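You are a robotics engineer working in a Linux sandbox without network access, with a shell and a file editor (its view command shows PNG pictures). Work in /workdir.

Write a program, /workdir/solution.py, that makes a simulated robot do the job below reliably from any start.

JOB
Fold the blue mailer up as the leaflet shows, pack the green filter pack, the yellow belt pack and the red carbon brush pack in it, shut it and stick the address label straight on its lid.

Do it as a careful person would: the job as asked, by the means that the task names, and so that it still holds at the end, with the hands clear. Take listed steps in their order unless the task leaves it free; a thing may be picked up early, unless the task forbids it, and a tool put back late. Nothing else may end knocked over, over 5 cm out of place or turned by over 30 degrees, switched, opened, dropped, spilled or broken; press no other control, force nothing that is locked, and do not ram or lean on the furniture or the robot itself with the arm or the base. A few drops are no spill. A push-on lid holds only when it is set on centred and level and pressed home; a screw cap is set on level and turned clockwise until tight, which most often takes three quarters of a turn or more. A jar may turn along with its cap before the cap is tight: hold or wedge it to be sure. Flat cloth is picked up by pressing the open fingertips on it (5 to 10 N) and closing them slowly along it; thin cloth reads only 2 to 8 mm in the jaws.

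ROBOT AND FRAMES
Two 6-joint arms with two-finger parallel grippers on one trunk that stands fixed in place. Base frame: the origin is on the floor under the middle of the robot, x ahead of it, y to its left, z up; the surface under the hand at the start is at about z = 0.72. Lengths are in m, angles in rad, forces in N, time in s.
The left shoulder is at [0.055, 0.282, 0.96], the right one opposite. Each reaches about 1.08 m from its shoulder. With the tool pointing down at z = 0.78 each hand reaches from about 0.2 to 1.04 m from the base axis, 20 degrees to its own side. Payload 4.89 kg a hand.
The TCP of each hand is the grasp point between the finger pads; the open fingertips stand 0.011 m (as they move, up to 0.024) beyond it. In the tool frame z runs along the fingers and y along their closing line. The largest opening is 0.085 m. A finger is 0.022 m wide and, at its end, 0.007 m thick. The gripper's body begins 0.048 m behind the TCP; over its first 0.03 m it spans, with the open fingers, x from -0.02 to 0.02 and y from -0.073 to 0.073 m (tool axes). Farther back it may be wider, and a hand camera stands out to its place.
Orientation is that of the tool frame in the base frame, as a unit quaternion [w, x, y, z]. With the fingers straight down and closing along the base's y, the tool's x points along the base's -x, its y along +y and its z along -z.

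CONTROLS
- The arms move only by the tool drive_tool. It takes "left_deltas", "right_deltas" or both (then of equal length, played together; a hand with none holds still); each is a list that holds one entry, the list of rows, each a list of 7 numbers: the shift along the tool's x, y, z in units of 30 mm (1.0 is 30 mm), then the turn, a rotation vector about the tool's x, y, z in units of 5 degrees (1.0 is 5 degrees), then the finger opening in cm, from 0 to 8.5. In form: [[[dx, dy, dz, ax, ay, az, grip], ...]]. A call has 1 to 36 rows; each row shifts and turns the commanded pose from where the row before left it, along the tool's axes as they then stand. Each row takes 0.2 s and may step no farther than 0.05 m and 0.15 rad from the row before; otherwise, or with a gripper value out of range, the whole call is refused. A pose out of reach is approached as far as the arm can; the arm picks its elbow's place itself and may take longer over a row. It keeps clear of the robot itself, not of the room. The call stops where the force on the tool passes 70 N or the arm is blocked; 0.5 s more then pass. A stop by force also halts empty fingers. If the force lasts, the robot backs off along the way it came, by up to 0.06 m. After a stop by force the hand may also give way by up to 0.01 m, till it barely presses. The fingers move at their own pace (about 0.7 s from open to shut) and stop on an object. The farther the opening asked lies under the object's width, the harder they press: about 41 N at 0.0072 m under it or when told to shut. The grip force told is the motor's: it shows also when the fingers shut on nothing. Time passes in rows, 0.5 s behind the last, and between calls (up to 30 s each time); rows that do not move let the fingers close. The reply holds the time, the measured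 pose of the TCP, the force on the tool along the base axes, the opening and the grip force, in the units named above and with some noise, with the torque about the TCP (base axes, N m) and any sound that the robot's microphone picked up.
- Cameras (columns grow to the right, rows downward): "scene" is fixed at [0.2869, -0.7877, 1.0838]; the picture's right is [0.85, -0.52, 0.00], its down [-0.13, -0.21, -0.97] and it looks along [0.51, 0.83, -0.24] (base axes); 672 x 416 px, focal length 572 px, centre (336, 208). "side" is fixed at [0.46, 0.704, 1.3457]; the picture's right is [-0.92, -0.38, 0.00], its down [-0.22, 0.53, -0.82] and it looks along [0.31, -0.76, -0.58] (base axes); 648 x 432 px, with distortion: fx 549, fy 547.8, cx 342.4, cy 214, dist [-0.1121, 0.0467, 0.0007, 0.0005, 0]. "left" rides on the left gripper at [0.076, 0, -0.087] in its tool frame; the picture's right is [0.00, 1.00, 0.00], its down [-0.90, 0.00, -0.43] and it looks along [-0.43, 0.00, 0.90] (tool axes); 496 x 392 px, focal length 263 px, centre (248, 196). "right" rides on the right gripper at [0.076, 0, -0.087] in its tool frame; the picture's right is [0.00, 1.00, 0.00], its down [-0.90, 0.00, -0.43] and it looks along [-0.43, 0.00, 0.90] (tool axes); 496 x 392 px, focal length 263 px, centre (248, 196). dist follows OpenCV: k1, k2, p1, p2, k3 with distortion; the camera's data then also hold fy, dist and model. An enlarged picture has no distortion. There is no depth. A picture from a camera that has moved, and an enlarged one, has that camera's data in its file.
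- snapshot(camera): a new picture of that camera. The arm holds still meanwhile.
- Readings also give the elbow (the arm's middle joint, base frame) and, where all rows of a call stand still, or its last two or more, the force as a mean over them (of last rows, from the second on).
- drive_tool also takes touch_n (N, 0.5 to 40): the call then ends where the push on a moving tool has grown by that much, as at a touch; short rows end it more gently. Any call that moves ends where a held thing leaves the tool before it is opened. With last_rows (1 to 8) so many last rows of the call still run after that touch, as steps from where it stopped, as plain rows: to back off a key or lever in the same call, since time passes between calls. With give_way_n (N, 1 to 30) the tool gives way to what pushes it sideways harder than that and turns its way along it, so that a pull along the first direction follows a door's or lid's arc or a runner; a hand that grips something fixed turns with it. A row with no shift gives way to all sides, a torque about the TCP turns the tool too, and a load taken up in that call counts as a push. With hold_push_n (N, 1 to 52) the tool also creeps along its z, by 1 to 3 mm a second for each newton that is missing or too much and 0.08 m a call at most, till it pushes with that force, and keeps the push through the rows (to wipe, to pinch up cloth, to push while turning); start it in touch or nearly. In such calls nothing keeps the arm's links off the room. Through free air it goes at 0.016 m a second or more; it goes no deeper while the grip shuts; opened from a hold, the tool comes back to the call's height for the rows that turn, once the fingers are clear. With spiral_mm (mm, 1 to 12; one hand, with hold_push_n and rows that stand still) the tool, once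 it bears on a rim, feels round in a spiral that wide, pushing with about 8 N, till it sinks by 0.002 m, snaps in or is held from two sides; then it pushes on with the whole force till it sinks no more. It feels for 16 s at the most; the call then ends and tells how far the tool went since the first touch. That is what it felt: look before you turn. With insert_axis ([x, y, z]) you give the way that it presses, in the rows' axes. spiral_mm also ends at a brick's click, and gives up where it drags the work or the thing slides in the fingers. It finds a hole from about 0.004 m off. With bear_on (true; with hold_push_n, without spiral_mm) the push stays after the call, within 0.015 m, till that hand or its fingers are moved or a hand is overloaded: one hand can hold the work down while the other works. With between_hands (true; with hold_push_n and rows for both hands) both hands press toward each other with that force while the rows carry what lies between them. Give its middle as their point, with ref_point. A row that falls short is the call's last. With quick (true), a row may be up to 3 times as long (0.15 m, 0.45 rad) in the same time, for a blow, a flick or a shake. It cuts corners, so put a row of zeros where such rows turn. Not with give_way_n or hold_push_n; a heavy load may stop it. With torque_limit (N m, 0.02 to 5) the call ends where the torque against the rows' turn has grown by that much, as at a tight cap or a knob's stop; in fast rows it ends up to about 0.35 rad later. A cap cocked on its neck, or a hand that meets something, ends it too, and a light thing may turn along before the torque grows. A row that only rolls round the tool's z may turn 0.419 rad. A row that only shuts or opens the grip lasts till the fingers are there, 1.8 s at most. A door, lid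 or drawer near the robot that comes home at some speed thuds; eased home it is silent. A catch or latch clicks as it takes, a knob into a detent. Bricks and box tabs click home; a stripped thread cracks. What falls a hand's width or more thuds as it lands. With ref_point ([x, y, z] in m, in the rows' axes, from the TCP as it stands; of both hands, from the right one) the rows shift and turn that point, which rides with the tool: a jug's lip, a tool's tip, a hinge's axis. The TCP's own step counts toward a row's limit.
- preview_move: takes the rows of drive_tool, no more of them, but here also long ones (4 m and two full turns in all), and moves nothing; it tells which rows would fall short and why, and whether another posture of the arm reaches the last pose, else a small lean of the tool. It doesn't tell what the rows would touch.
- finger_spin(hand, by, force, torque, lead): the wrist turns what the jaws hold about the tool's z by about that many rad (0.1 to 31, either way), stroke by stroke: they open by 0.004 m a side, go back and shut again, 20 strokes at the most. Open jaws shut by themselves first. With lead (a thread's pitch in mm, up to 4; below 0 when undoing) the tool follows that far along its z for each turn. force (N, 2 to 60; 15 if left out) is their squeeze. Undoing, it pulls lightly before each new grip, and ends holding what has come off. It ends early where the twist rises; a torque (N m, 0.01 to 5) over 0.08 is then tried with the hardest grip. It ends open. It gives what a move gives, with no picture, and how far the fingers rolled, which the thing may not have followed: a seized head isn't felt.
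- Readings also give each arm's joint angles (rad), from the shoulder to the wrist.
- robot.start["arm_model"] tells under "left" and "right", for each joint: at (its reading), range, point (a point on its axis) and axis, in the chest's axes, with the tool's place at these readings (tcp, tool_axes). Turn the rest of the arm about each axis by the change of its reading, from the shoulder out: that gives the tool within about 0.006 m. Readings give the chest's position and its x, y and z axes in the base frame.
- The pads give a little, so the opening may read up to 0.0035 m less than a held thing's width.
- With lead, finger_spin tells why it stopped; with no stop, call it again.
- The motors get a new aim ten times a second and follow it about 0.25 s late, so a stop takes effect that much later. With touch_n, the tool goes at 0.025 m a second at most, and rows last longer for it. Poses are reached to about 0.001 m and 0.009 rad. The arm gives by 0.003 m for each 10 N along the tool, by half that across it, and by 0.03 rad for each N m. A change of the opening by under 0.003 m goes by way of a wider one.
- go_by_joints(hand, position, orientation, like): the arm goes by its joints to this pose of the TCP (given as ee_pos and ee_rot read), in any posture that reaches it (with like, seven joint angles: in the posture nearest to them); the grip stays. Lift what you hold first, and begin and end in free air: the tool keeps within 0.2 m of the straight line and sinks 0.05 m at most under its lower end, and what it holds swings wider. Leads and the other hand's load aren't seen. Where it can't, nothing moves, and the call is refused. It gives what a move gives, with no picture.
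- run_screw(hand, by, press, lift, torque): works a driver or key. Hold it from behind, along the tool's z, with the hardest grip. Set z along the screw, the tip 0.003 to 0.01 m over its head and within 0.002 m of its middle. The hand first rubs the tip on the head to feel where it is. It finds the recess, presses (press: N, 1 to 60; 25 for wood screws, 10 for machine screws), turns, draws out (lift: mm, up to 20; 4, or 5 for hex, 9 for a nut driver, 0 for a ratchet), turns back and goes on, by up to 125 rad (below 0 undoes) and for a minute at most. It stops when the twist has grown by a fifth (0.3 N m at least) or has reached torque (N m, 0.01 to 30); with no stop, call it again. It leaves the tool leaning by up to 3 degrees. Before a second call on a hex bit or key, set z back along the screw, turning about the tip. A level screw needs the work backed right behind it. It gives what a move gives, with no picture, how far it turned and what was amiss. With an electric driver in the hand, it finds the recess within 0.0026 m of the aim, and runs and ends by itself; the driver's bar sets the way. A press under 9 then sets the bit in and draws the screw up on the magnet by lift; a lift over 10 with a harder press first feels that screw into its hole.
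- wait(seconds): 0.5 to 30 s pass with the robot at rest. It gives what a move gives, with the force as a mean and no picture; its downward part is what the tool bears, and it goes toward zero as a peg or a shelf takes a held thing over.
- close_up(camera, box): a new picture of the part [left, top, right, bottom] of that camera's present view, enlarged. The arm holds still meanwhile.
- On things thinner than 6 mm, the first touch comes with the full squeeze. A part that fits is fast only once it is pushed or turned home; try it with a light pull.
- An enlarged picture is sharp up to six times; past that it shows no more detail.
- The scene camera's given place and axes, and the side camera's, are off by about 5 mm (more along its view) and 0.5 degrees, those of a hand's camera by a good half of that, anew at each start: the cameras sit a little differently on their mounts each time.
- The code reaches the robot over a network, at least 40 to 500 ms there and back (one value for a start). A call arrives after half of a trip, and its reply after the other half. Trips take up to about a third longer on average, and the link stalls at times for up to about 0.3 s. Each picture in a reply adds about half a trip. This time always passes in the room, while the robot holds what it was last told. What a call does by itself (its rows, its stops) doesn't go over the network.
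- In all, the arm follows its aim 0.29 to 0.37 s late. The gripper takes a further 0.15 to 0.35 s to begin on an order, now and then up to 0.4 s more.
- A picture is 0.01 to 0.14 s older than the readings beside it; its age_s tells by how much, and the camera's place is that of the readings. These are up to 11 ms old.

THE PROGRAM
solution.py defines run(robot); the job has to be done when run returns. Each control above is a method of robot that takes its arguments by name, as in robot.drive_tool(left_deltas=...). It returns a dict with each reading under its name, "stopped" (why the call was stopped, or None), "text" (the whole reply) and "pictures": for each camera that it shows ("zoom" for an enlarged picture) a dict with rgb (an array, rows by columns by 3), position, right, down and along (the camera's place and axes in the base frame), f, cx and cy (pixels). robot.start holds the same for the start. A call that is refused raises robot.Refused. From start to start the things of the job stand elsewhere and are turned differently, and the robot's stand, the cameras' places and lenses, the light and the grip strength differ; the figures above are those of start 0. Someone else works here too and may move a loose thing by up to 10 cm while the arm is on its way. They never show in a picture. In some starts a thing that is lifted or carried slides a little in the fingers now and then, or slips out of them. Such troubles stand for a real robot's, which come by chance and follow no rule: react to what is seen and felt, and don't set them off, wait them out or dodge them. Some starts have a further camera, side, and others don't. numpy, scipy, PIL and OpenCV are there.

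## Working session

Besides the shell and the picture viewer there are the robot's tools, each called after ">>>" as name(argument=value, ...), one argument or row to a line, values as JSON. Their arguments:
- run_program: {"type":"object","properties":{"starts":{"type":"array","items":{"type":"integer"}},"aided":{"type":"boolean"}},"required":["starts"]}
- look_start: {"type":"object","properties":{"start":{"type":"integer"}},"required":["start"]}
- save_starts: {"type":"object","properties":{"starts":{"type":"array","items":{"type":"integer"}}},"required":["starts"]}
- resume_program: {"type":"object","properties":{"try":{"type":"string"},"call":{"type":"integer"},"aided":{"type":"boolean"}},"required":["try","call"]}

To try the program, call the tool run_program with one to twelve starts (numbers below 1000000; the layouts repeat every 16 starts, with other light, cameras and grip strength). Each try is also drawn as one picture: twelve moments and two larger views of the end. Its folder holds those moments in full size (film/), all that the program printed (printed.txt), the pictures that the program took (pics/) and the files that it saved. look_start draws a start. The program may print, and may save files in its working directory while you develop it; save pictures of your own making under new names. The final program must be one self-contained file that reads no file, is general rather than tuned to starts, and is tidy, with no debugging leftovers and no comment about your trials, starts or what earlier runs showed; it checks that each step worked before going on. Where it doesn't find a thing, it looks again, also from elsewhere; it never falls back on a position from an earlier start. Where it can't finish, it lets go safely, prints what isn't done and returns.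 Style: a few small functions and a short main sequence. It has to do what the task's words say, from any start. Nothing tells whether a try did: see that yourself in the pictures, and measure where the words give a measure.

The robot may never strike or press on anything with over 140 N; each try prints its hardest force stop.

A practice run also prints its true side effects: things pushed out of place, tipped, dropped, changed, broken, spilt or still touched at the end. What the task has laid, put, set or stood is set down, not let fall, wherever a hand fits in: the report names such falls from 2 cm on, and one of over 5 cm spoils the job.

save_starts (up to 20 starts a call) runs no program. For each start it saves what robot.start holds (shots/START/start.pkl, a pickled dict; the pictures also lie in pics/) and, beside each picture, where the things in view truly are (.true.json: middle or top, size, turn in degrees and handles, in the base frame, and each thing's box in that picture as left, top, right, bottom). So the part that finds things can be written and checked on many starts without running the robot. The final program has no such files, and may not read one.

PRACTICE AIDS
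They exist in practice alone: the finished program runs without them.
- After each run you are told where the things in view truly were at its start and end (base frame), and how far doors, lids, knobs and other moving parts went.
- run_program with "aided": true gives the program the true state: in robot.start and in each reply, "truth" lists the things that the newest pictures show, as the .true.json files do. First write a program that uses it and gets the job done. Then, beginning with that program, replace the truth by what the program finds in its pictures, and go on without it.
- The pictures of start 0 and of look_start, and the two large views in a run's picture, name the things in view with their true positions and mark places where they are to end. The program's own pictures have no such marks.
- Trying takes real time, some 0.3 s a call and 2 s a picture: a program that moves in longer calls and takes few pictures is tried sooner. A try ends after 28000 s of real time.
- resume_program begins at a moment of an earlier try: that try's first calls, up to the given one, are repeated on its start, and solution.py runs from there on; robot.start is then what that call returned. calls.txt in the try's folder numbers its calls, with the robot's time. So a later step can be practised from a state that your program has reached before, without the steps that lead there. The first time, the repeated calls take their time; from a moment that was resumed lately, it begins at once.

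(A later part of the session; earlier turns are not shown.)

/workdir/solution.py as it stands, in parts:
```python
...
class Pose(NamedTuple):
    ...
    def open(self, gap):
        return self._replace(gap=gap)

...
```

```bash
cd /workdir && cat geo.py dev.py kin.py lay.py top.py mont.py tail.sh; ls runs | tail -12; ls runs/055*/pics | head -30; nproc
```

```text
import numpy as np, cv2
from scipy.spatial.transform import Rotation as Rot
np.set_printoptions(precision=1,suppress=True,linewidth=170)
def S(a): return np.sin(np.radians(a))
def C(a): return np.cos(np.radians(a))
def rx(d): return np.array([[1,0,0],[0,C(d),-S(d)],[0,S(d),C(d)]])
def ry(d): return np.array([[C(d),0,S(d)],[0,1,0],[-S(d),0,C(d)]])
def rz(d): return np.array([[C(d),-S(d),0],[S(d),C(d),0],[0,0,1]])
DOWN=np.diag([-1.,1.,-1.]); Z=np.array([0,0,1.])
def lean(lu,lv,roll=0): return rx(-lv)@ry(lu)@rz(roll)@DOWN
def span(a,b,st): return np.linspace(a,b,int(np.ceil(abs(b-a)/st))+1)
def rect(u0,u1,v0,v1): return [(u0,v0),(u1,v0),(u1,v1),(u0,v1)]
EAR=[(57.3,95.7),(57.3,141),(61,144.7),(99,144.7),(113.5,120),(114.7,95.7)]
WING=[(120,87.5),(126,105),(137,120),(163,142.5),(194.5,142.5),(214,87.5)]
TUCK=[(221.5,-83),(261,-83),(274,-78),(279,-65),(279,65),(274,78),(261,83),(221.5,83)]
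PANELS={'base':(None,0,0,rect(-53.7,53.7,-98.5,98.5)),'front':('base',0,-53.7,rect(-116.7,-53.7,-95.7,95.7)),'back':('base',0,53.7,rect(53.7,117.5,-95.7,95.7)),
 'lid':('back',0,117.5,rect(117.5,221.5,-87.5,87.5)),'tuck':('lid',0,221.5,TUCK)}
for s,n in((1,'L'),(-1,'R')):
    m=lambda P,su=1:[(su*u,s*v) for u,v in P]
    PANELS.update({n+'fe':('front',1,s*95.7,m(EAR,-1)),n+'be':('back',1,s*95.7,m(EAR)),n+'wing':('lid',1,s*87.5,m(WING)),
     n+'out':('base',1,s*98.5,m(rect(-55.3,55.3,98.5,162.2))),n+'top':(n+'out',1,s*162.2,m(rect(-51,51,162.2,168.8))),n+'in':(n+'top',1,s*168.8,m(rect(-48.3,48.3,168.8,230.5)))})
def frames(A):
    F={}
    for n,(par,ax,at,_) in PANELS.items():
        if par is None: F[n]=(np.eye(3),np.array([0,0,1.5])); continue
        a=A.get(n,0)*np.sign(at); R=ry(-a) if ax==0 else rx(a); p=np.eye(3)[ax]*at
        F[n]=(F[par][0]@R,F[par][0]@(p-R@p)+F[par][1])
    return F
def place(A,n,u,v,t=0):
    R,o=frames(A)[n]; return R@np.array([u,v,t],float)+o
def _samples(P,st=5):
    P=np.array(P,float); E=np.vstack([a+np.linspace(0,1,int(np.linalg.norm(b-a)/2.5)+1,endpoint=False)[:,None]*(b-a) for a,b in zip(P,np.roll(P,-1,0))])
    G=np.array([(u,v) for u in np.arange(P[:,0].min(),P[:,0].max(),st) for v in np.arange(P[:,1].min(),P[:,1].max(),st) if cv2.pointPolygonTest(P.astype('f4'),(u,v),False)>0])
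    X=np.vstack([E,G]); return np.c_[X,np.zeros(len(X))]
SAMP={n:_samples(p[3]) for n,p in PANELS.items()}
def cloud(A,names=None):
    F=frames(A); return {n:SAMP[n]@F[n][0].T+F[n][1] for n in (names or PANELS)}
def tipl(g): return np.interp(g,[0,20,40,60,85],[23.8,23.8,22.4,19,10.7])
def _box(x,y,h,x0,x1,y0,y1,h0,h1):
    d=np.stack([np.maximum(x0-x,x-x1),np.maximum(y0-y,y-y1),np.maximum(h0-h,h-h1)])
    return np.sqrt((np.maximum(d,0)**2).sum(0))+np.minimum(d.max(0),0)
def sdf(P,tip,R,g=0):
    """distances of points to (fingers, rest of the hand); g in mm"""
    Q=(P-tip)@R; x,y,h=Q[:,0],np.abs(Q[:,1]),-Q[:,2]; H=h+23.8-tipl(g); k=g/2
    fin=np.minimum(_box(x,y,h,-11,11,k,k+6.5,0,38),_box(x,y,h,-11,11,k,k+12,7,40))
    out=np.interp(h,[38,45,80,105,118],[12+k,33+.42*g,62+.13*g,55,38])
    link=_box(x,(y-out)*0.8,h,-19.5,19.5,-999,0,40,110); link=np.maximum(link,np.minimum(k-y,72-H)) if g>0 else link
    body=_box(0*x,np.hypot(x,y),H,-1,1,-99,38,112,215)*1.0; r=np.hypot(x,y)
    body=np.hypot(np.maximum(r-np.where(H>166,42,38),0),np.maximum(np.maximum(112-H,H-315),0))+np.minimum(np.maximum(r-38,112-H),0)*(H<315)
    rest=np.minimum.reduce([link,body,_box(x,y,H,62,100,-20,20,100,140),_box(x,y,H,30,80,-12,12,125,148),_box(x,y,H,-55,-31,-18,18,101,142)])
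    return fin,rest
def hull(tip,R,g=0):
    k=g/2; dh=23.8-tipl(g)
    P=[(x,s*y,h) for s in(1,-1) for x,y,h in[(a*11,k+6.5,0) for a in(1,-1)]+[(a*11,k+12,7) for a in(1,-1)]+[(a*19.5,33+.42*g,45) for a in(1,-1)]+[(a*19.5,62+.13*g,80) for a in(1,-1)]
       +[(100,20,100-dh),(100,20,140-dh),(62,20,100-dh),(-55,18,101-dh),(-55,18,142-dh)]]+[(42*C(a),42*S(a),h-dh) for a in range(0,360,30) for h in(112,215,310)]
    return tip+(np.array(P,float)*[1,1,-1])@R.T
def clear(A,tip,R,g=0,touch=(),extra=None,cl=None):
    """least clearance (mm), with what; fingers may touch the panels in `touch`"""
    best=(99,'')
    for n,P in (cl or cloud(A)).items():
        f,r=sdf(P,tip,R,g); best=min(best,(r.min()-1.5,n))
        if n not in touch: best=min(best,(f.min()-1.5,n+'/f'))
    return min(best,(hull(tip,R,g)[8 if g<0 else 0:,2][[4,5,6,7,8,9,10,11,12]+list(range(17,62))].min(),'table'))
CORNERS=np.array([(x,y*s,-z) for x in(-11,11) for s in(-1,1) for y,z in((6.5,0),(12,7))],float)
def poke(p,n,R,along=None):
    P=CORNERS@R.T; k=P@n; c=(np.exp(k)@P)/np.exp(k).sum()
    return p-n*k.max()-(0 if along is None else along*(c@along))
def children(n):
    out=[n]
    for k,p in PANELS.items():
        if p[0] in out: out.append(k)
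    return out
def dense(path,st=4):
    out=[]
    for (p,R,g),(q,Q,k) in zip(path,path[1:]):
        rv=Rot.from_matrix(R.T@Q).as_rotvec(); n=int(max(1,np.linalg.norm(np.array(q)-p)/st,np.linalg.norm(rv)/0.05))
        out+=[(np.array(p)+(np.array(q)-p)*t,R@Rot.from_rotvec(rv*t).as_matrix(),g+(k-g)*t) for t in np.linspace(0,1,n,endpoint=False)]
    return out+[path[-1]]
def sim(path,A,hinges=(),touch=(),every=4,ignore=(),lim={},rest=None):
    """quasi-static: fingers push the first hinge that is under its limit"""
    A=dict(A); rep=[]; worst=(99,''); env=0
    for i,(p,R,g) in enumerate(dense(path)):
        dist=lambda:min(sdf(P,p,R,g)[0].min() for P in cloud(A,touch).values())-1.5
        if touch:
            k=0
            while dist()<0 and k<40:
                h=[x for x in hinges if A.get(x,0)<lim.get(x,180)]
                if not h: break
                A[h[0]]=A.get(h[0],0)+0.5; k+=1
            gap=dist()
        else: gap=0
        c=clear(A,p,R,g,(*touch,*ignore)); worst=min(worst,c); H=hull(p,R,g); low=H[H[:,2]<90]
        if len(low): env=max(env,np.abs(low[:,1]).max())
        if i%every==0: rep.append('/'.join(f'{A.get(h,0):.0f}' for h in hinges)+(f'~{gap:.0f}' if abs(gap)>1.2 else '')+f':{c[0]:.0f}{c[1] if c[0]<12 else ""}')
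    print(*rep,'\n  => worst',f'{worst[0]:.1f}',worst[1],'end',{h:A.get(h,0) for h in hinges},f'envelope {env:.0f}'); return A
exec(open('/workdir/base.py').read())
import time, glob
T0=time.time()
HANDS=('left','right')
def S(a): return np.sin(np.radians(a))
def C(a): return np.cos(np.radians(a))
def tipl(g):  # fingertip beyond TCP at opening g (cm)
    return np.interp(g,[0,2,4,6,8.5],[0.0238,0.0238,0.0224,0.019,0.0107])
def tool(az,tilt,roll=0):
    """fingers down, wrist leaning `tilt` deg toward azimuth az; roll = turn about vertical before leaning (0: closes along v, camera to the front; 90: closes along u, camera to the right)"""
    ax=rz(az)@np.array([0,1.,0])
    return Rot.from_rotvec(ax*np.radians(tilt)).as_matrix()@rz(roll)@DOWN
def lean(lu,lv,roll=0):
    """wrist leaning lu deg toward +u, then lv deg toward +v"""
    return rx(-lv)@ry(lu)@rz(roll)@DOWN
def pad(Rm,g,edge,side):
    return np.array(edge,float)-Rm[:,1]*side*g*5
class Dev:
    KEEP=('st','T','g','cmd','O','R','cam0','mem')
    def __init__(s,robot,src=None):
        s.r=robot; s.hist={}; s.mem={}
        if src:
            h=pickle.load(open(glob.glob(f'/workdir/runs/{src[0]:03d}*/state.pkl')[0],'rb'))
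            s.__dict__.update(pickle.loads(h[src[1]])); s.n=src[1]; s.hist={k:v for k,v in h.items() if k<=s.n}; return
        s.n=0; s.st=robot.start; s.T={}; s.g={h:8.5 for h in HANDS}
        s.cmd={h:s.meas(h) for h in HANDS}
        s.cam0={k:{**{a:b for a,b in c.items() if a!='rgb'},'shape':c['rgb'].shape[:2]} for k,c in robot.start['pictures'].items()}
        s.upd(robot.start); s.fit()
    def save(s):
        s.hist[s.n]=pickle.dumps({k:getattr(s,k) for k in s.KEEP})
        pickle.dump(s.hist,open('state.pkl','wb'))
    def call(s,name,**k):
        s.upd(getattr(s.r,name)(**k)); s.n+=1; s.save()
    def upd(s,st):
        if 't' in st: s.st={k:v for k,v in st.items() if k not in('pictures','truth','arm_model')}
        s.pics=st['pictures']
        for t in st.get('truth') or []: s.T[t['name']]=t; t['t']=s.st['t']
    def meas(s,h): return np.array(s.st[h+'_ee_pos']),qmat(s.st[h+'_ee_rot'])
    def W(s,p): return s.O+s.R@(np.array(p,float)/1000)
    def M(s,p): return s.R.T@(np.array(p)-s.O)*1000
    def tip(s,h):
        p,R=s.meas(h); return s.M(p+R[:,2]*tipl(s.st[h+'_finger_gap']*100))
    def aim(s,h):
        p,R=s.cmd[h]; return s.M(p+R[:,2]*tipl(s.g[h])),s.R.T@R,s.g[h]
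    def F(s,h): return s.R.T@np.array(s.st[h+'_ft_force'])
    def rows(s,h,wps,step,turn):
        p,R=s.cmd[h]; g=s.g[h]; out=[]
        for w in wps:
            tip,Rm=w[0],w[1]; g=w[2] if len(w)>2 and w[2] is not None else g
            R2=s.R@Rm; p2=s.W(tip)-R2[:,2]*tipl(g)
            out+=rows_to(p,R,p2,R2,g,w[3] if len(w)>3 else step,turn); p,R=p2,R2
        return out,(p,R),g
    def move(s,step=0.04,turn=0.13,pad=0,tag='skip',kw={},again=True,**hands):
        rows={};end={}
        for h,w in hands.items():
            if isinstance(w,tuple): w=[w]
            rows[h],end[h],s.g[h]=s.rows(h,w,step,turn)
        n=max(len(r) for r in rows.values())+pad
        for h in rows: rows[h]+=[[0,0,0,0,0,0,s.g[h]]]*(n-len(rows[h]))
        for i in range(0,n,36):
            s.call('drive_tool',**{h+'_deltas':[r[i:i+36]] for h,r in rows.items()},**kw)
            if s.st['stopped']: break
        if s.st['stopped'] and 'left the tool' in s.st['text'] and again:
            if 'row 1 ' not in s.st['stopped']: log('   (held thing left)',s.st['stopped'][:40])
            for h in rows: s.cmd[h]=s.meas(h)
            rest={}
            for h,w in hands.items():
                w=[w] if isinstance(w,tuple) else w
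                k=int(s.st['stopped'].split('row ')[1].split()[0].strip(':,'))+i
                rest[h]=w[min(len(w)-1,int((k-1)*len(w)/max(1,n-pad))):]
            return s.move(step,turn,pad,tag,kw,False,**rest)
        for h in rows: s.cmd[h]=s.meas(h) if s.st['stopped'] else end[h]
        if s.st['stopped'] and 'passed its limit' in s.st['stopped']:
            for h in HANDS: s.cmd[h]=s.meas(h)
            s.save(); s.show(tag); raise RuntimeError('force')
        s.save(); s.show(tag,list(rows))
        if 'out of reach' in s.st['text']:
            log(s.st['text'][-600:])
            if max(np.linalg.norm(s.cmd[h][0]-s.meas(h)[0]) for h in rows)>0.03: raise RuntimeError('reach')
    def show(s,tag,hs=HANDS):
        extra=[l for l in s.st['text'].split('\n') if not l.startswith(('t:','left_','right_','chest','left joints','right joints','stops so far'))]
        if tag=='skip' and not extra: return
        log(f"#{s.n} t={s.st['t']} {tag}",*[f"{h[0].upper()} tip{np.round(s.tip(h),1)} F{np.round(s.F(h),1)} g{s.st[h+'_finger_gap']*1000:.1f}" for h in hs],*[e[:90] for e in extra])
    def wait(s,t):
        while t>0: s.call('wait',seconds=min(t,30)); t-=30
    def zoom(s,p=(40,0,30),half=0.13,cam='scene'):
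        c=s.cam0[cam]
        P=s.W(p); u,v=project(c,P); k=half*c['f']/np.linalg.norm(P-c['position']); H,Wd=c['shape']
        b=[max(0,int(u-k*1.5)),max(0,int(v-k)),min(Wd,int(u+k*1.5)),min(H,int(v+k))]
        s.call('close_up',camera=cam,box=b)
    def snap(s,cam): s.call('snapshot',camera=cam)
    def look(s,tag='',p=(20,0,50),half=0.16,refit=True,cams=('scene','side')):
        for c in cams: s.zoom(p,half,c) if c in('scene','side') else s.snap(c)
        m=s.T['blue mailer']; o=[]
        for n,t in s.T.items():
            if 'now' in t and s.st['t']-t['t']<0.01 and abs(t['now'])>2.5: o.append(''.join(w[0] for w in n.split()[2:]).upper().replace('LW','Wg' if 'wing' in n else 'LW')+f"={t['now']:.0f}")
        for k in ('back','front'):
            e=[t for n,t in s.T.items() if k+' ear' in n and s.st['t']-t['t']<0.01 and abs(t['now'])<3]
            if e and not any(x.startswith(k[0].upper()+'W') for x in o):
                c=s.M(e[0]['centre']); o.append(f"({k[0]}w~{np.degrees(np.arctan2(c[2]-1.5,c[0]*(1 if k=='back' else -1)-53.7)):.0f})")
        log(f'   #{s.n} ANG',tag,' '.join(sorted(o)),'| base',np.round(s.M(m['centre'])),m['yaw'],m['tilt'],f'real {time.time()-T0:.0f}')
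        if refit: s.fit(); s.save()
    def fit(s):
        m=s.T['blue mailer']; A=[(0,0)];B=[m['centre'][:2]]; ys=[m['yaw']+90]
        for n,t in s.T.items():
            if s.st['t']-t['t']>0.01: continue
            k=n[12:]; sg=1 if 'left' in k else -1
            if 'outer wall' in k:
                A.append((0,sg*.0985));B.append(t['pivot'][:2]); ys.append(np.degrees(np.arctan2(sg*t['axis'][1],sg*t['axis'][0])))
        s.R=rz(np.mean(ys)); s.O=np.r_[np.mean(np.array(B)-np.array(A)@s.R[:2,:2].T,0),0.72]
    def now(s,n): return s.T['blue mailer '+n]['now']
    def hold(s,h,uv,R,g,F=30,z=60):
        z0=3+11*abs(R[2,0])+(g*5+6)*abs(R[2,1])
        s.move(**{h:[((*uv,z0+z),R,g),((*uv,z0+6),R,g),((*uv,z0-F/2.1),R,g,0.003)]},pad=1,tag='hold')
    def rise(s,h,dz,**k):
        t,R,g=s.aim(h); s.move(**{h:(t+[0,0,dz],R)},**k)
import numpy as np, pickle
from scipy.spatial.transform import Rotation as Rot
from scipy.optimize import least_squares
AM=pickle.load(open('/workdir/shots/0/start.pkl','rb'))['arm_model']
J=[0,1,3,4,5,6]
def fk(h,q,full=False):
    m=AM[h]; R=np.eye(3); t=np.zeros(3); pts=[]
    for k,j in enumerate(J):
        a=np.array(m['axis'][j]); a/=np.linalg.norm(a); p=np.array(m['point'][j])
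        pts.append(R@p+t+[0,0,.96])
        Rj=Rot.from_rotvec(a*(q[k]-m['at'][j])).as_matrix()
        t=R@(p-Rj@p)+t; R=R@Rj
    P=R@np.array(m['tcp'])+t+[0,0,.96]; Rt=R@np.array(m['tool_axes']).T
    return (P,Rt,pts) if full else (P,Rt)
def ik(h,P,R,q0=None):
    m=AM[h]; q0=np.array([m['at'][j] for j in J]) if q0 is None else q0
    lo=[m['range'][j][0] for j in J]; hi=[m['range'][j][1] for j in J]
    def f(q):
        p,r=fk(h,q); return np.r_[p-P,0.3*Rot.from_matrix(r@R.T).as_rotvec()]
    s=least_squares(f,np.clip(q0,np.array(lo)+1e-4,np.array(hi)-1e-4),bounds=(lo,hi)); return s.x,np.linalg.norm(s.fun)
import json,glob,numpy as np
def layout(s):
    th={}
    for f in glob.glob(f'/workdir/shots/{s}/pics/*.true.json'):
        for t in json.load(open(f))['things']: th[t['name']]=t
    m=th['blue mailer']; a=np.radians(m['yaw']+90); R=np.array([[np.cos(a),-np.sin(a)],[np.sin(a),np.cos(a)]])
    l=th['address label']; b=np.radians(l['yaw']+90)
    th['fc']=np.array(l['centre'][:2])+0.048*np.array([np.cos(b),np.sin(b)])
    return th,np.array(m['centre'][:2]),R
if __name__=='__main__':
  for s in range(16):
    th,O,R=layout(s); y=th['blue mailer']['yaw']
    f=lambda c:(R.T@(np.array(c[:2])-O)*1000).round().astype(int)
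    print(s,O,int(y+90),'feeder',f(th['fc']),int(th['address label']['yaw']-y),*[f(th[n]['centre']) for n in ('green filter pack','yellow belt pack','red carbon brush pack')])
import pickle,numpy as np,cv2,sys
from lay import layout
def ortho(cam,xs,ys,z=0.72):
    X,Y=np.meshgrid(xs,ys,indexing='ij'); P=np.stack([X,Y,0*X+z],-1)-np.array(cam['position'])
    d=P@np.array(cam['along']); a=P@np.array(cam['right'])/d; b=P@np.array(cam['down'])/d
    if cam.get('dist') is not None and len(cam['dist']):
        k1,k2=cam['dist'][:2]; r=a*a+b*b; k=1+k1*r+k2*r*r; a,b=a*k,b*k
    u=cam['cx']+cam['f']*a; v=cam['cy']+cam.get('fy',cam['f'])*b
    H,W=cam['rgb'].shape[:2]; ok=(d>0)&(u>=0)&(u<W-1)&(v>=0)&(v<H-1)
    return cv2.remap(cam['rgb'],u.astype('f4'),v.astype('f4'),cv2.INTER_LINEAR),ok
if __name__=='__main__':
    xs=np.arange(1.35,0.3,-0.003); ys=np.arange(0.65,-0.65,-0.003); tiles=[]
    for s in range(16):
        st=pickle.load(open(f'shots/{s}/start.pkl','rb')); im=np.zeros((len(xs),len(ys),3),'u1')
        for c in ('scene','side'):
            if c in st['pictures']:
                a,ok=ortho(st['pictures'][c],xs,ys); im[ok]=a[ok]
        im=np.ascontiguousarray(im[...,::-1]); th,O,R=layout(s)
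        px=lambda p:(int((0.65-p[1])/0.003),int((1.35-p[0])/0.003))
        def box(c,yaw,sz,col):
            a=np.radians(yaw); M=np.array([[np.cos(a),-np.sin(a)],[np.sin(a),np.cos(a)]])
            cv2.polylines(im,[np.array([px(np.array(c[:2])+M@(np.array(k)*sz[:2])/2) for k in((1,1),(1,-1),(-1,-1),(-1,1))])],True,col,1)
        box(th['fc'],th['address label']['yaw'],np.array([.12,.118]),(0,0,255)); box(th['address label']['centre'],th['address label']['yaw'],np.array([.09,.07]),(255,255,255))
        cv2.putText(im,f"{s} {'side' if 'side' in st['pictures'] else ''}",(5,20),0,0.6,(255,0,255),2); tiles.append(im)
    cv2.imwrite('/tmp/m.png',np.vstack([np.hstack(tiles[i:i+4]) for i in range(0,16,4)]))
import sys
from PIL import Image, ImageDraw
import os
def mont(fs,cols,out='/tmp/m.png',scale=1.0):
    ims=[Image.open(f).convert('RGB') for f in fs]
    W=int(max(i.size[0] for i in ims)*scale);H=int(max(i.size[1] for i in ims)*scale)
    m=Image.new('RGB',(W*cols,H*((len(ims)+cols-1)//cols)))
    for k,(i,f) in enumerate(zip(ims,fs)):
        i=i.resize((int(i.size[0]*scale),int(i.size[1]*scale)),Image.LANCZOS)
        ImageDraw.Draw(i).text((3,3),os.path.basename(f),fill=(255,0,255))
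        m.paste(i,((k%cols)*W,(k//cols)*H))
    m.save(out)
if __name__=='__main__':
    mont(sys.argv[4:],int(sys.argv[2]),sys.argv[1],float(sys.argv[3]))
# tail.sh n cols scale : log of the last run and a sheet of its last n pictures
R=$(ls -d /workdir/runs/* | tail -1); echo $R; cut -c1-200 $R/log.txt; python3 /workdir/mont.py /tmp/m.png ${2:-4} ${3:-0.5} $(ls $R/pics/*.png | tail -$1)
048_start0
049_start7
050_start7
051_start7
052_start7
053_start7
055_start1
055_start11
055_start12
055_start14
055_start2
055_start8
runs/055_start1/pics:
000_left.json
000_left.png
000_right.json
000_right.png
000_scene.json
000_scene.png
000_side.json
000_side.png
002_left.json
002_left.png
003_right.json
003_right.png
006_left.json
006_left.png
007_right.json
007_right.png
009_left.json
009_left.png
010_right.json
010_right.png
011_zoom.json
011_zoom.png

runs/055_start11/pics:
000_left.json
000_left.png
000_right.json
000_right.png
000_scene.json
2
```

```bash
cd /workdir && python3 mont.py /tmp/m.png 3 0.9 runs/055_*/pics/*zoom.png; python3 lay.py; cat runs/055_start1/log.txt; cat shots/0/pics/000_scene.true.json | head -c 2500
```

```text
0 [ 0.676 -0.041] -2 feeder [ 178 -288] -36 [ 65 310] [247 317] [222 197]
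1 [ 0.741 -0.013] 21 feeder [ 125 -305] -31 [ 85 282] [210 169] [242 245]
2 [0.745 0.058] -37 feeder [ 323 -209] 32 [-152  276] [ 21 263] [171 212]
3 [0.711 0.025] -24 feeder [ 350 -183] 20 [-93 274] [154 426] [154 260]
4 [ 0.684 -0.075] 6 feeder [ 251 -333] -10 [ 39 327] [189 319] [257 186]
5 [ 0.717 -0.102] 0 feeder [ 173 -225] 37 [192 266] [-55 355] [251 163]
6 [0.751 0.047] -38 feeder [ 311 -158] 59 [-244  128] [-105  318] [  0 298]
7 [0.695 0.059] 10 feeder [ -10 -297] 3 [ 85 334] [211 321] [129 229]
8 [0.763 0.055] -6 feeder [ 322 -261] 17 [-42 368] [250 351] [176 248]
9 [ 0.727 -0.053] -9 feeder [ 278 -290] 22 [-30 302] [116 321] [252 186]
10 [0.719 0.02 ] -19 feeder [ 424 -219] 5 [ 31 328] [162 330] [126 225]
11 [ 0.648 -0.106] 13 feeder [ 280 -246] 28 [-124  291] [ 97 437] [113 319]
12 [ 0.576 -0.161] 33 feeder [ 253 -233] -5 [236 313] [138 214] [-86 290]
13 [ 0.757 -0.003] -11 feeder [ 240 -251] 3 [-98 262] [113 340] [-78 361]
14 [0.732 0.098] 16 feeder [  -9 -333] -39 [224 277] [ 33 345] [145 191]
15 [ 0.713 -0.056] 11 feeder [ 126 -368] -11 [111 256] [326 262] [323 137]
STEP 0 find the things (call 0)
#1 t=4 survey>look_round:511 L[ -2.6 185.3 256. ] F[0.4 0.1 0.2] g85.0 R[ -36.2 -180.6  255.3] F[ 0.7 -0.1  1.4] g85.0
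#4 t=9 survey>look_round:511 L[ 77.1 152.8 248.7] F[-0.  -0.3 -0.2] g85.0 R[ -41.5 -168.2  249.4] F[0.2 0.2 0.2] g85.0
#7 t=13 survey>look_round:511 L[157.  220.5 269.9] F[ 0.8 -0.5 -0.3] g85.0 R[ -25.  -267.1  269. ] F[ 0.8 -0.9  0.9] g85.0
   == find the things #9 real 18 box [741.  -14.4 718.5  20.7] 
      TRUE off [0.5 1.3 1. ] yaw 0.3 tilt 0 
mounts [-0.5 -1.3 -3.2] [-1.2  0.1  1.3] [ 0.4 -1.   2.3] [ 0.9 -2.2 -1.4] table [609.  -14.9 718.5   0.2]
label (array([-2.6, -0.6,  1.5]), 0.2) [array([-0.3, -0.9]), array([-0.3,  1.1]), array([-0.6, -0.4])]
{"time_s": 0.0, "things": [{"name": "blue mailer", "centre": [0.676, -0.041, 0.721], "size": [0.196, 0.107, 0.003], "yaw": -92.0, "tilt": 0, "foot_top_z": [0.72, 0.723], "box": [243, 279, 359, 338]}, {"name": "green filter pack", "centre": [0.752, 0.267, 0.729], "size": [0.082, 0.05, 0.018], "yaw": -176.0, "tilt": 0, "foot_top_z": [0.72, 0.738], "box": [236, 234, 282, 254]}, {"name": "blue mailer inside", "top": [0.68, -0.041, 0.723], "size": [0.152, 0.08], "yaw": -92.0}, {"name": "yellow belt pack", "centre": [0.934, 0.267, 0.728], "size": [0.086, 0.042, 0.017], "yaw": 32.0, "tilt": 0, "foot_top_z": [0.72, 0.737], "box": [316, 222, 350, 241]}, {"name": "red carbon brush pack", "centre": [0.905, 0.148, 0.729], "size": [0.058, 0.036, 0.018], "yaw": -23.0, "tilt": 0, "foot_top_z": [0.72, 0.738], "box": [336, 239, 367, 254]}, {"name": "address label", "centre": [0.806, -0.305, 0.795], "size": [0.09, 0.07, 0.0], "yaw": -128.0, "tilt": 0, "foot_top_z": [0.795, 0.796], "box": [453, 286, 519, 316]}, {"name": "blue mailer left inner wall", "centre": [0.684, 0.158, 0.721], "handles": [[0.686, 0.182, 0.721]], "moves": "turns", "axis": [1.0, -0.04, 0.0], "pivot": [0.683, 0.127, 0.721], "now": 0.0, "shut_open": [90.0, 0.0], "box": [220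, 259, 282, 278]}, {"name": "blue mailer left wall top", "centre": [0.683, 0.124, 0.721], "moves": "turns", "axis": [1.0, -0.04, 0.0], "pivot": [0.683, 0.121, 0.721], "now": 0.0, "shut_open": [90.0, 0.0], "box": [230, 268, 283, 279]}, {"name": "blue mailer left outer wall", "centre": [0.682, 0.089, 0.721], "moves": "turns", "axis": [1.0, -0.04, 0.0], "pivot": [0.68, 0.058, 0.721], "now": -0.0, "shut_open": [90.0, 0.0], "box": [229, 268, 300, 291]}, {"name": "blue mailer left front ear", "centre": [0.597, 0.081, 0.721], "handles": [[0.602, 0.099, 0.721]], "moves": "turns", "axis": [1.0, -0.04, 0.0], "pivot": [0.594, 0.058, 0.721], "now": -0.0, "shut_open": [90.0, 0.0], "box": [204, 283, 241, 298]}, {"name": "blue mailer right inner wall", "centre": [0.667, -0.239, 0.721], "handles": [[0.666, -0.263, 0.721]], "moves": "turns", "axis": [-1.0, 0.04, 0.0], "pivot": [0.669, -0.208, 0.721], "now": 0.0, "shut_open": [90.0, 0.0], "box": [319, 340, 409, 381]}, {"name": "blue mailer right wall top", "centre": [0.669, -0.205, 0.721], "moves": "turns", "axis": [-1.0, 0.04, 0.0], "pivot": [0.669, -0.202, 0.721], "now": 0.0, "shut_open": [90.0, 0.0], "box": [316, 338, 383, 360]}, {"name": "blue mailer left back ear", "centre": [0.765, 0.074, 0.721], "h
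```

View /tmp/m.png

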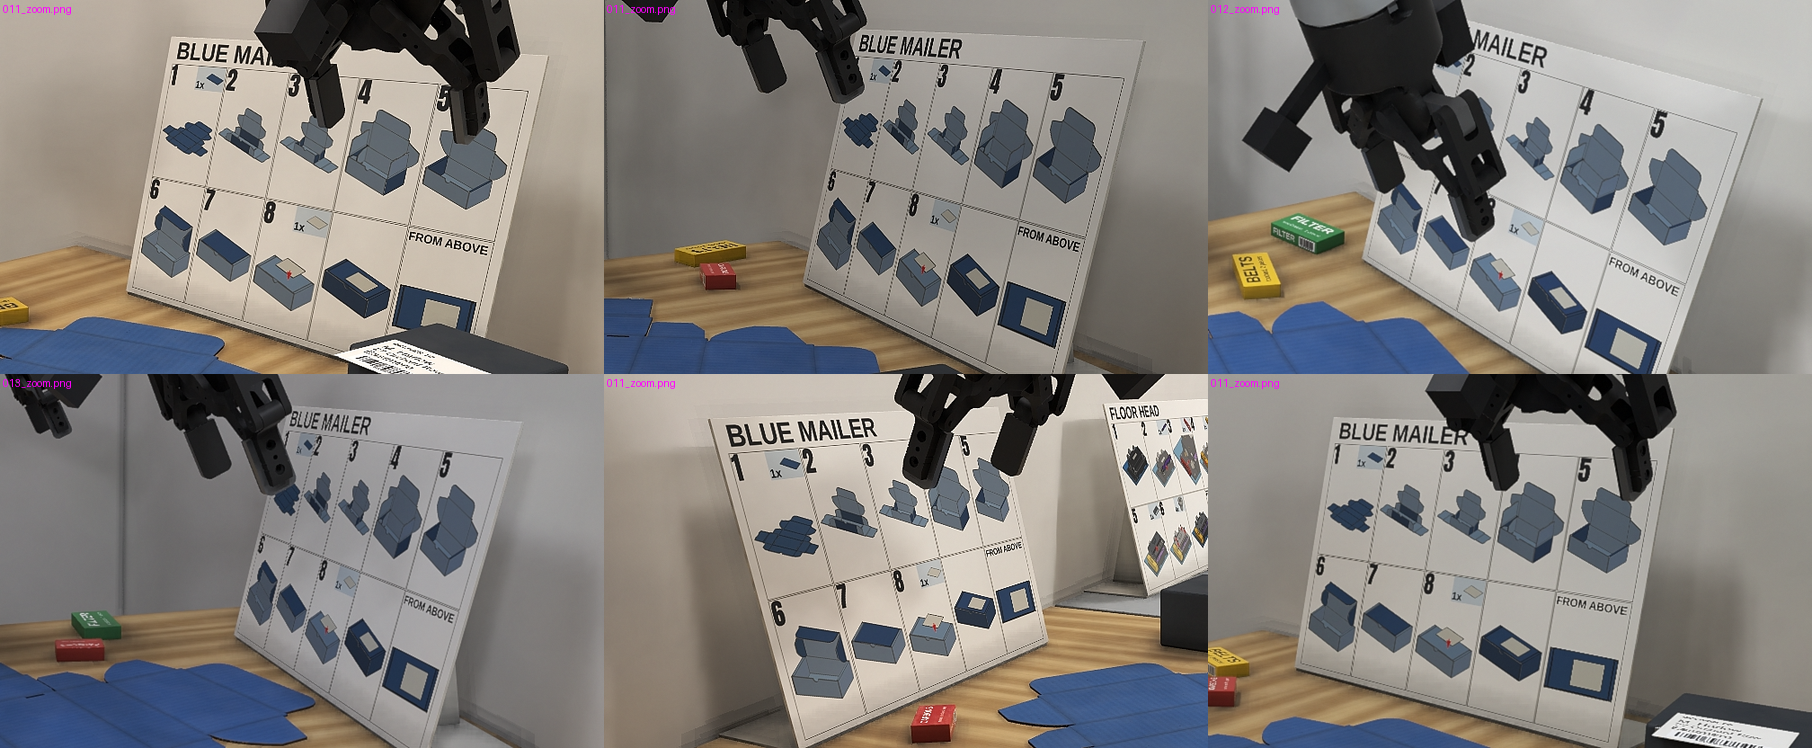

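```bash
cd /workdir && ls runs/053_start7; cat proto.py | head -40; cut -c1-220 runs/053_start7/log.txt | tail -40; python3 mont.py /tmp/m.png 4 0.6 $(ls runs/053_start7/pics/*.png | tail -12)
```

```text
calls.txt
film
film.png
log.txt
pics
printed.txt
solution.py
state.pkl
Z=np.array([0,0,1.]); SC=dict(refit=False,cams=('scene',)); HAND={1:'left',-1:'right'}
def drag(d,du):
    R=tool(90,20,90); d.hold('left',(20,0),R,8,F=9)
    d.move(left=((20+du,0,3+11*S(20)-4.3),R),step=0.008,pad=1); d.rise('left',30)
class Flap:
    def __init__(s,hinge,az,r):
        s.H=np.array([*hinge,1.5]); s.n=np.array([C(az),S(az),0]); s.r=r; s.az=az
    def dir(s,a): return s.n*C(a)+Z*S(a)
    def nrm(s,a): return Z*C(a)-s.n*S(a)
    def pt(s,a,r,t=-1.5): return s.H+s.dir(a)*r+s.nrm(a)*t
    def wp(s,p,R,g=4): return (pad(R,g,p,np.sign(R[:,1]@s.n)),R,g)
    def under(s,a,R,ov=14,g=4):
        up=-R[:,2]; a1=np.degrees(np.arctan2(up[2],up@s.n))
        return s.wp(s.pt(a,s.r)-up*ov if a<a1 else s.pt(a,s.r-ov),R,g)
def span(a,b,st): return np.linspace(a,b,int(np.ceil(abs(b-a)/st))+1)
CORNERS=np.array([(x,y*s,-z) for x in(-11,11) for s in(-1,1) for y,z in((6.5,0),(12,7))],float)
def poke(p,n,R,along=None):
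    """closed tip touching the plane through p with normal n (pushing along n)"""
    P=CORNERS@R.T; k=P@n; c=(np.exp(k)@P)/np.exp(k).sum()
    return (p-n*k.max()-(0 if along is None else along*(c@along)),R,0)
def flift(d,h,f,R,P,top,rowdeg=1.5,fb=(),g=4):
    at=lambda a,rr,dz=0:f.wp(f.pt(a,rr,-0.7)+Z*dz,R,g)
    d.move(**{h:[at(0,f.r+8,50),at(0,f.r+8,8),(*at(0,f.r+8,-2.5),0.004)]},pad=2); dz=-2.5
    z=d.tip(h)[2]-at(0,f.r)[0][2]
    if abs(z)>0.5 and d.F(h)[2]<1.5: dz-=z; d.move(**{h:at(0,f.r+8,dz)},pad=2,tag='level')
    rr=f.r-P/1.3
    d.move(**{h:at(0,rr,dz)},step=0.003,pad=3); a0=0; rep=[]
    for a in (*fb,top):
        F=d.F(h); rad=F@f.dir(a0); rep.append(f'{a0}:{rad:.1f}')
        if a0 and rad<1: log('   lost',*rep); raise RuntimeError('lost')
        rr-=np.clip((P-rad)/1.5,-6,6)
        d.move(**{h:[at(x,rr,(f.r-rr)*S(x)*0.6) for x in span(a0,a,rowdeg)]},step=0.01,pad=3); a0=a
    log(f'   #{d.n} lift radial',*rep,f'{top}:{d.F(h)@f.dir(top):.1f}')
    return at(top,f.r+12,(f.r-rr)*S(top)*0.6)
def arc(d,h,f,R,a0,a1,ov=14,deg=5,tag='arc',g=4):
    d.move(**{h:[f.under(a,R,ov,g) for a in span(a0,a1,deg)]},step=0.02,pad=2,tag=tag)
def press(d,h,F,way,most=22):
    t,R,g=d.aim(h); way=np.array(way,float)/np.linalg.norm(way)
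    d.move(**{h:(t+way*most,R)},step=0.003,kw=dict(touch_n=F),tag='press')
    t,R,g=d.aim(h); f=-d.F(h)@way
#5 t=14.6 peeled R tip[ -76.1 -337.2  180.7] F[-0.4  0.2  1.2] g0.4
   #8 ANG  (bw~-1) (fw~-1) | base [0. 0. 1.] -80.0 0 real 15
hang25 [-20.3 -36.3 156.6] [-0.2 -0.8 -0.1] 0.4 label [ -3.  -1. 142.] -76.0 34 [0.842, 0.888] None
   #10 ANG  (bw~-1) (fw~-1) | base [0. 0. 1.] -80.0 0 real 18
hang42 [-18.9 -34.7  98.1] [ 0.2 -0.3  0.6] 0.4 label [-5. -0. 80.] -76.0 48 [0.775, 0.831] None
   #12 ANG  (bw~-1) (fw~-1) | base [0. 0. 1.] -80.0 0 real 21
55 [-18.9 -34.9  63.5] [ 0.  -0.4  0.5] 0.4 label [-6.  0. 45.] -76.0 48 [0.74, 0.797] None
   #14 ANG  (bw~-1) (fw~-1) | base [0. 0. 1.] -80.0 0 real 23
40 [-19.8 -35.5  48.3] [-0.3 -0.8 -0.5] 0.4 label [-6.  0. 30.] -76.0 48 [0.725, 0.782] None
   #16 ANG  (bw~-1) (fw~-1) | base [0. 0. 1.] -80.0 0 real 26
25 [-18.4 -35.5  33.3] [ 0.1  0.5 -0.4] 0.4 label [-1.  0. 21.] -80.0 34 [0.723, 0.765] None
   #18 ANG  (bw~-1) (fw~-1) | base [0. 0. 1.] -80.0 0 real 30
12 [-19.1 -35.2  19.8] [-0.6 -0.2  0.1] 0.4 label [ 1.  1. 14.] -80.0 18 [0.723, 0.752] None
   #20 ANG  (bw~-1) (fw~-1) | base [0. 0. 1.] -80.0 0 real 33
5 [-19.  -35.3  12.7] [ 1.  -0.5 -0.8] 0.4 label [ 1.  1. 11.] -80.0 10 [0.723, 0.745] None
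   #22 ANG  (bw~1) (fw~3) | base [0. 0. 3.] -80.0 0 real 36
1 [-19.3 -35.3   8.6] [-0.6  1.3 -0.8] 0.4 label [1. 1. 9.] -81.0 0 [0.724, 0.74] None
   #25 ANG  (bw~1) (fw~3) | base [0. 8. 3.] -80.0 0 real 42
shift [-19.1 -27.1   8.9] [-0.1  0.2 -0.4] 0.4 label [ 2.  9. 10.] -81.0 0 [0.724, 0.741] None
   #27 ANG  (bw~20) (fw~33) | base [ 0.  1. 17.] -80.0 3 real 47
lift [-18.9 -34.8  23.2] [ 0.3  0.5 -0.2] 0.4 label [ 1.  1. 23.] -81.0 3 [0.736, 0.755] None
#29 t=50.2 press L tip[4.2 3.6 8.1] F[-3.7 -1.5 15.8] g0.0
   #30 ANG  (bw~-1) (fw~1) | base [0. 0. 1.] -80.0 0 real 58
pressed [-19.2 -35.6   7.7] [ 1.3 -1.1 -7. ] 0.4 label [1. 1. 8.] -81.0 0 [0.723, 0.74] None
   #32 ANG  (bw~-1) (fw~1) | base [0. 0. 1.] -80.0 0 real 64
opened [-19.7 -35.2   8.3] [1.  0.2 2.3] 12.3 label [ 1. -0.  6.] -81.0 0 [0.723, 0.735] None
   #34 ANG  (bw~-1) (fw~1) | base [0. 0. 1.] -80.0 0 real 66
('back', 5) [-22.7 -34.5  12.3] [-0.7  0.3 -0.3] 12.3 label [ 1. -0.  6.] -81.0 0 [0.723, 0.736] None
   #36 ANG  (bw~-1) (fw~1) | base [0. 0. 1.] -80.0 0 real 69
('back', 10) [-27.  -35.3  15.7] [-0.3 -0.6  0.4] 12.3 label [ 1. -0.  6.] -81.0 0 [0.723, 0.734] None
   #38 ANG  (bw~-1) (fw~1) | base [0. 0. 1.] -80.0 0 real 72
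('back', 20) [-34.5 -35.2  22.6] [ 0.2 -0.2 -0.9] 12.3 label [ 1. -0.  1.] -81.0 0 [0.723, 0.725] None
   #40 ANG  (bw~-1) (fw~1) | base [0. 0. 1.] -80.0 0 real 75
('back', 40) [-49.6 -34.8  36.6] [-0.1 -0.1 -0.8] 12.3 label [ 1. -0.  1.] -81.0 0 [0.723, 0.725] None
   #43 ANG  (bw~1) (fw~1) | base [0. 0. 2.] -80.0 0 real 78
end [-58.5 -75.  128.1] [ 0.7 -0.1  0.6] 0.0 label [ 1. -0.  1.] -81.0 0 [0.723, 0.725] None
```

View /tmp/m.png

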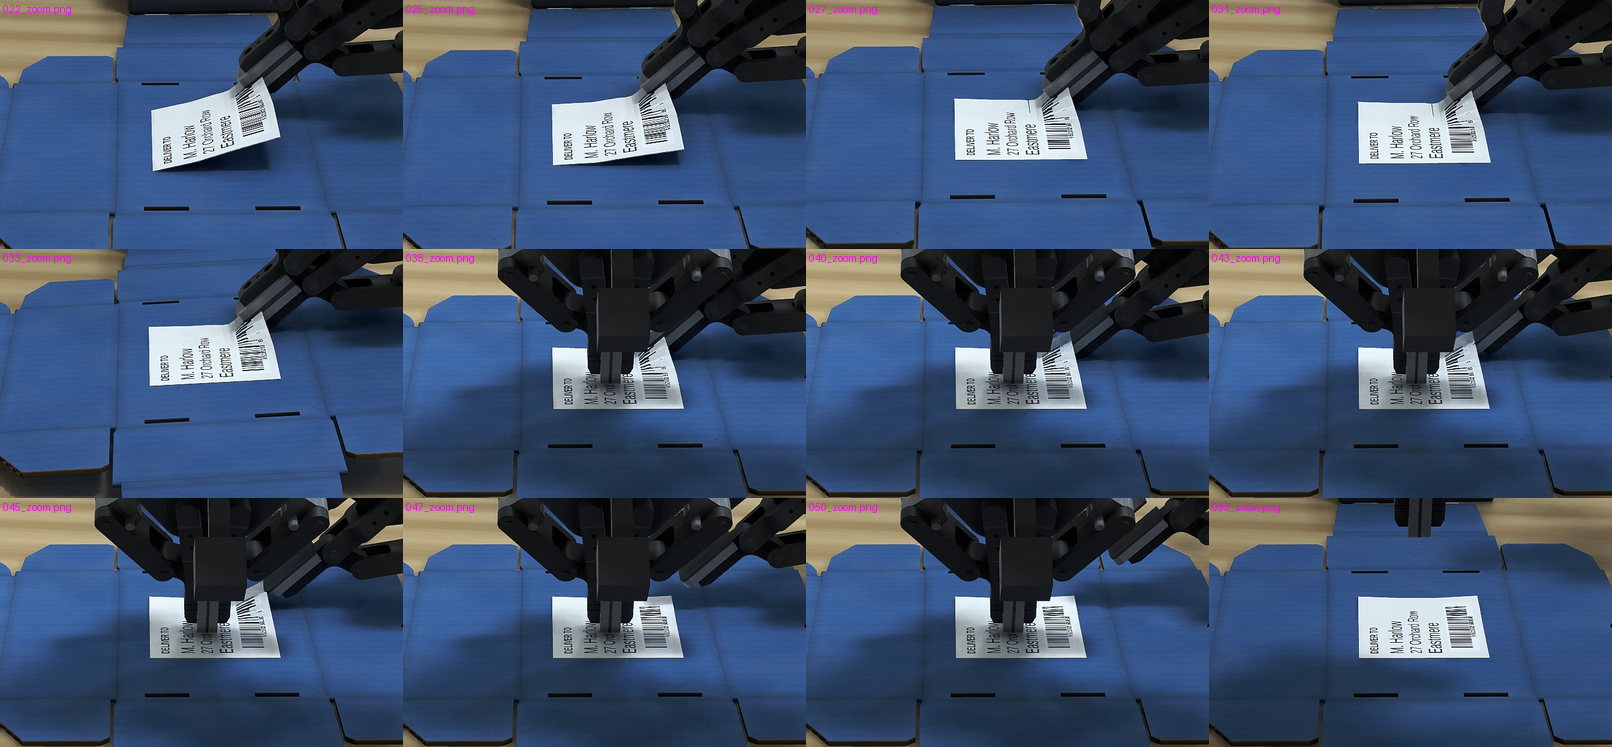

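```bash
cd /workdir
cat runs/053_start7/solution.py | tail -32; cat runs/055_start1/calls.txt | head -5; grep -n "start" shots/0/pics/000_scene.true.json | head -1 | cut -c1-100; python3 - <<'E'
import pickle
st=pickle.load(open('/workdir/shots/0/start.pkl','rb'))
print(st.keys()); print(st['arm_model']['left']['range'])
E
```

```text
import sys; sys.path.insert(0,'/workdir')
exec(open('/workdir/dev.py').read()); exec(open('/workdir/steps.py').read())
def run(robot):
    d=Dev(robot); h='right'; v0=-35
    peel(d,v0)
    c=V(0,0,3.3); M=np.eye(3)
    def rep(tag,z=0,cams=('scene',)):
        d.look(p=c+V(0,0,z),half=0.07,refit=False,cams=cams)
        l=d.T['address label']; log(tag,np.round(d.tip(h)-c,1),np.round(d.F(h),1),np.round(d.st['right_finger_gap']*1000,1),'label',np.round(d.M(l['centre'])-c),l['yaw'],l['tilt'],l['foot_top_z'],d.st['stopped'])
    go(d,h,[off(flap(c,M,v0,25),0,0,150)],pad=5); rep('hang25',140,('scene','side'))
    w=flap(c,M,v0,42)
    go(d,h,[off(w,0,0,90)],pad=5); rep('hang42',70)
    for z in (55,40,25,12,5,1):
        go(d,h,[(*off(w,0,0,z),0.004)],pad=2); rep(z,z/2)
    d.wait(2); go(d,h,[(*off(w,0,8,1),0.002)],pad=2); rep('shift')
    go(d,h,[(*off(w,0,0,1),0.002),(*off(w,0,0,15),0.002)],pad=2); rep('lift')
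    go(d,h,[(*off(w,0,0,1),0.002)],pad=2)
    p=(V(5,5,3.3),lean(0,25,-90),0)
    go(d,'left',[off(p,0,60,80),off(p,0,0,15),off(p,0,0,6),(*off(p,0,0,-2),0.003)],pad=3,tag='press'); rep('pressed')
    go(d,h,[off(w,0,0,1,g=g) for g in (3,6,9,12,12,12)],pad=2); rep('opened')
    ax=-w[1][:,2]
    for s in (5,10,20,40): go(d,h,[(*off(w,*(ax*s+Z),g=12),0.003)],pad=2); rep(('back',s))
    go(d,'left',[off(p,0,0,15),off(p,0,60,80)]); go(d,h,[off(w,-40,-40,120)]); rep('end')
1 3.9 s drive_tool
2 4.0 s snapshot
3 4.4 s snapshot
4 9.0 s drive_tool
5 9.2 s snapshot
dict_keys(['stopped', 'text', 't', 'left_ee_pos', 'left_ee_rot', 'left_ft_force', 'left_ft_torque', 'left_finger_gap', 'left_gripper_force', 'left_joint angles', 'left_elbow', 'right_ee_pos', 'right_ee_rot', 'right_ft_force', 'right_ft_torque', 'right_finger_gap', 'right_gripper_force', 'right_joint angles', 'right_elbow', 'chest position', 'chest axes', 'pictures', 'arm_model'])
[[-2.96706, 2.96706], [-1.65806, 1.95477], [0.0, 0.0], [0.03491, 2.86234], [-1.15192, 4.76475], [-2.96706, 2.96706], [-3.05433, 3.05433]]
```

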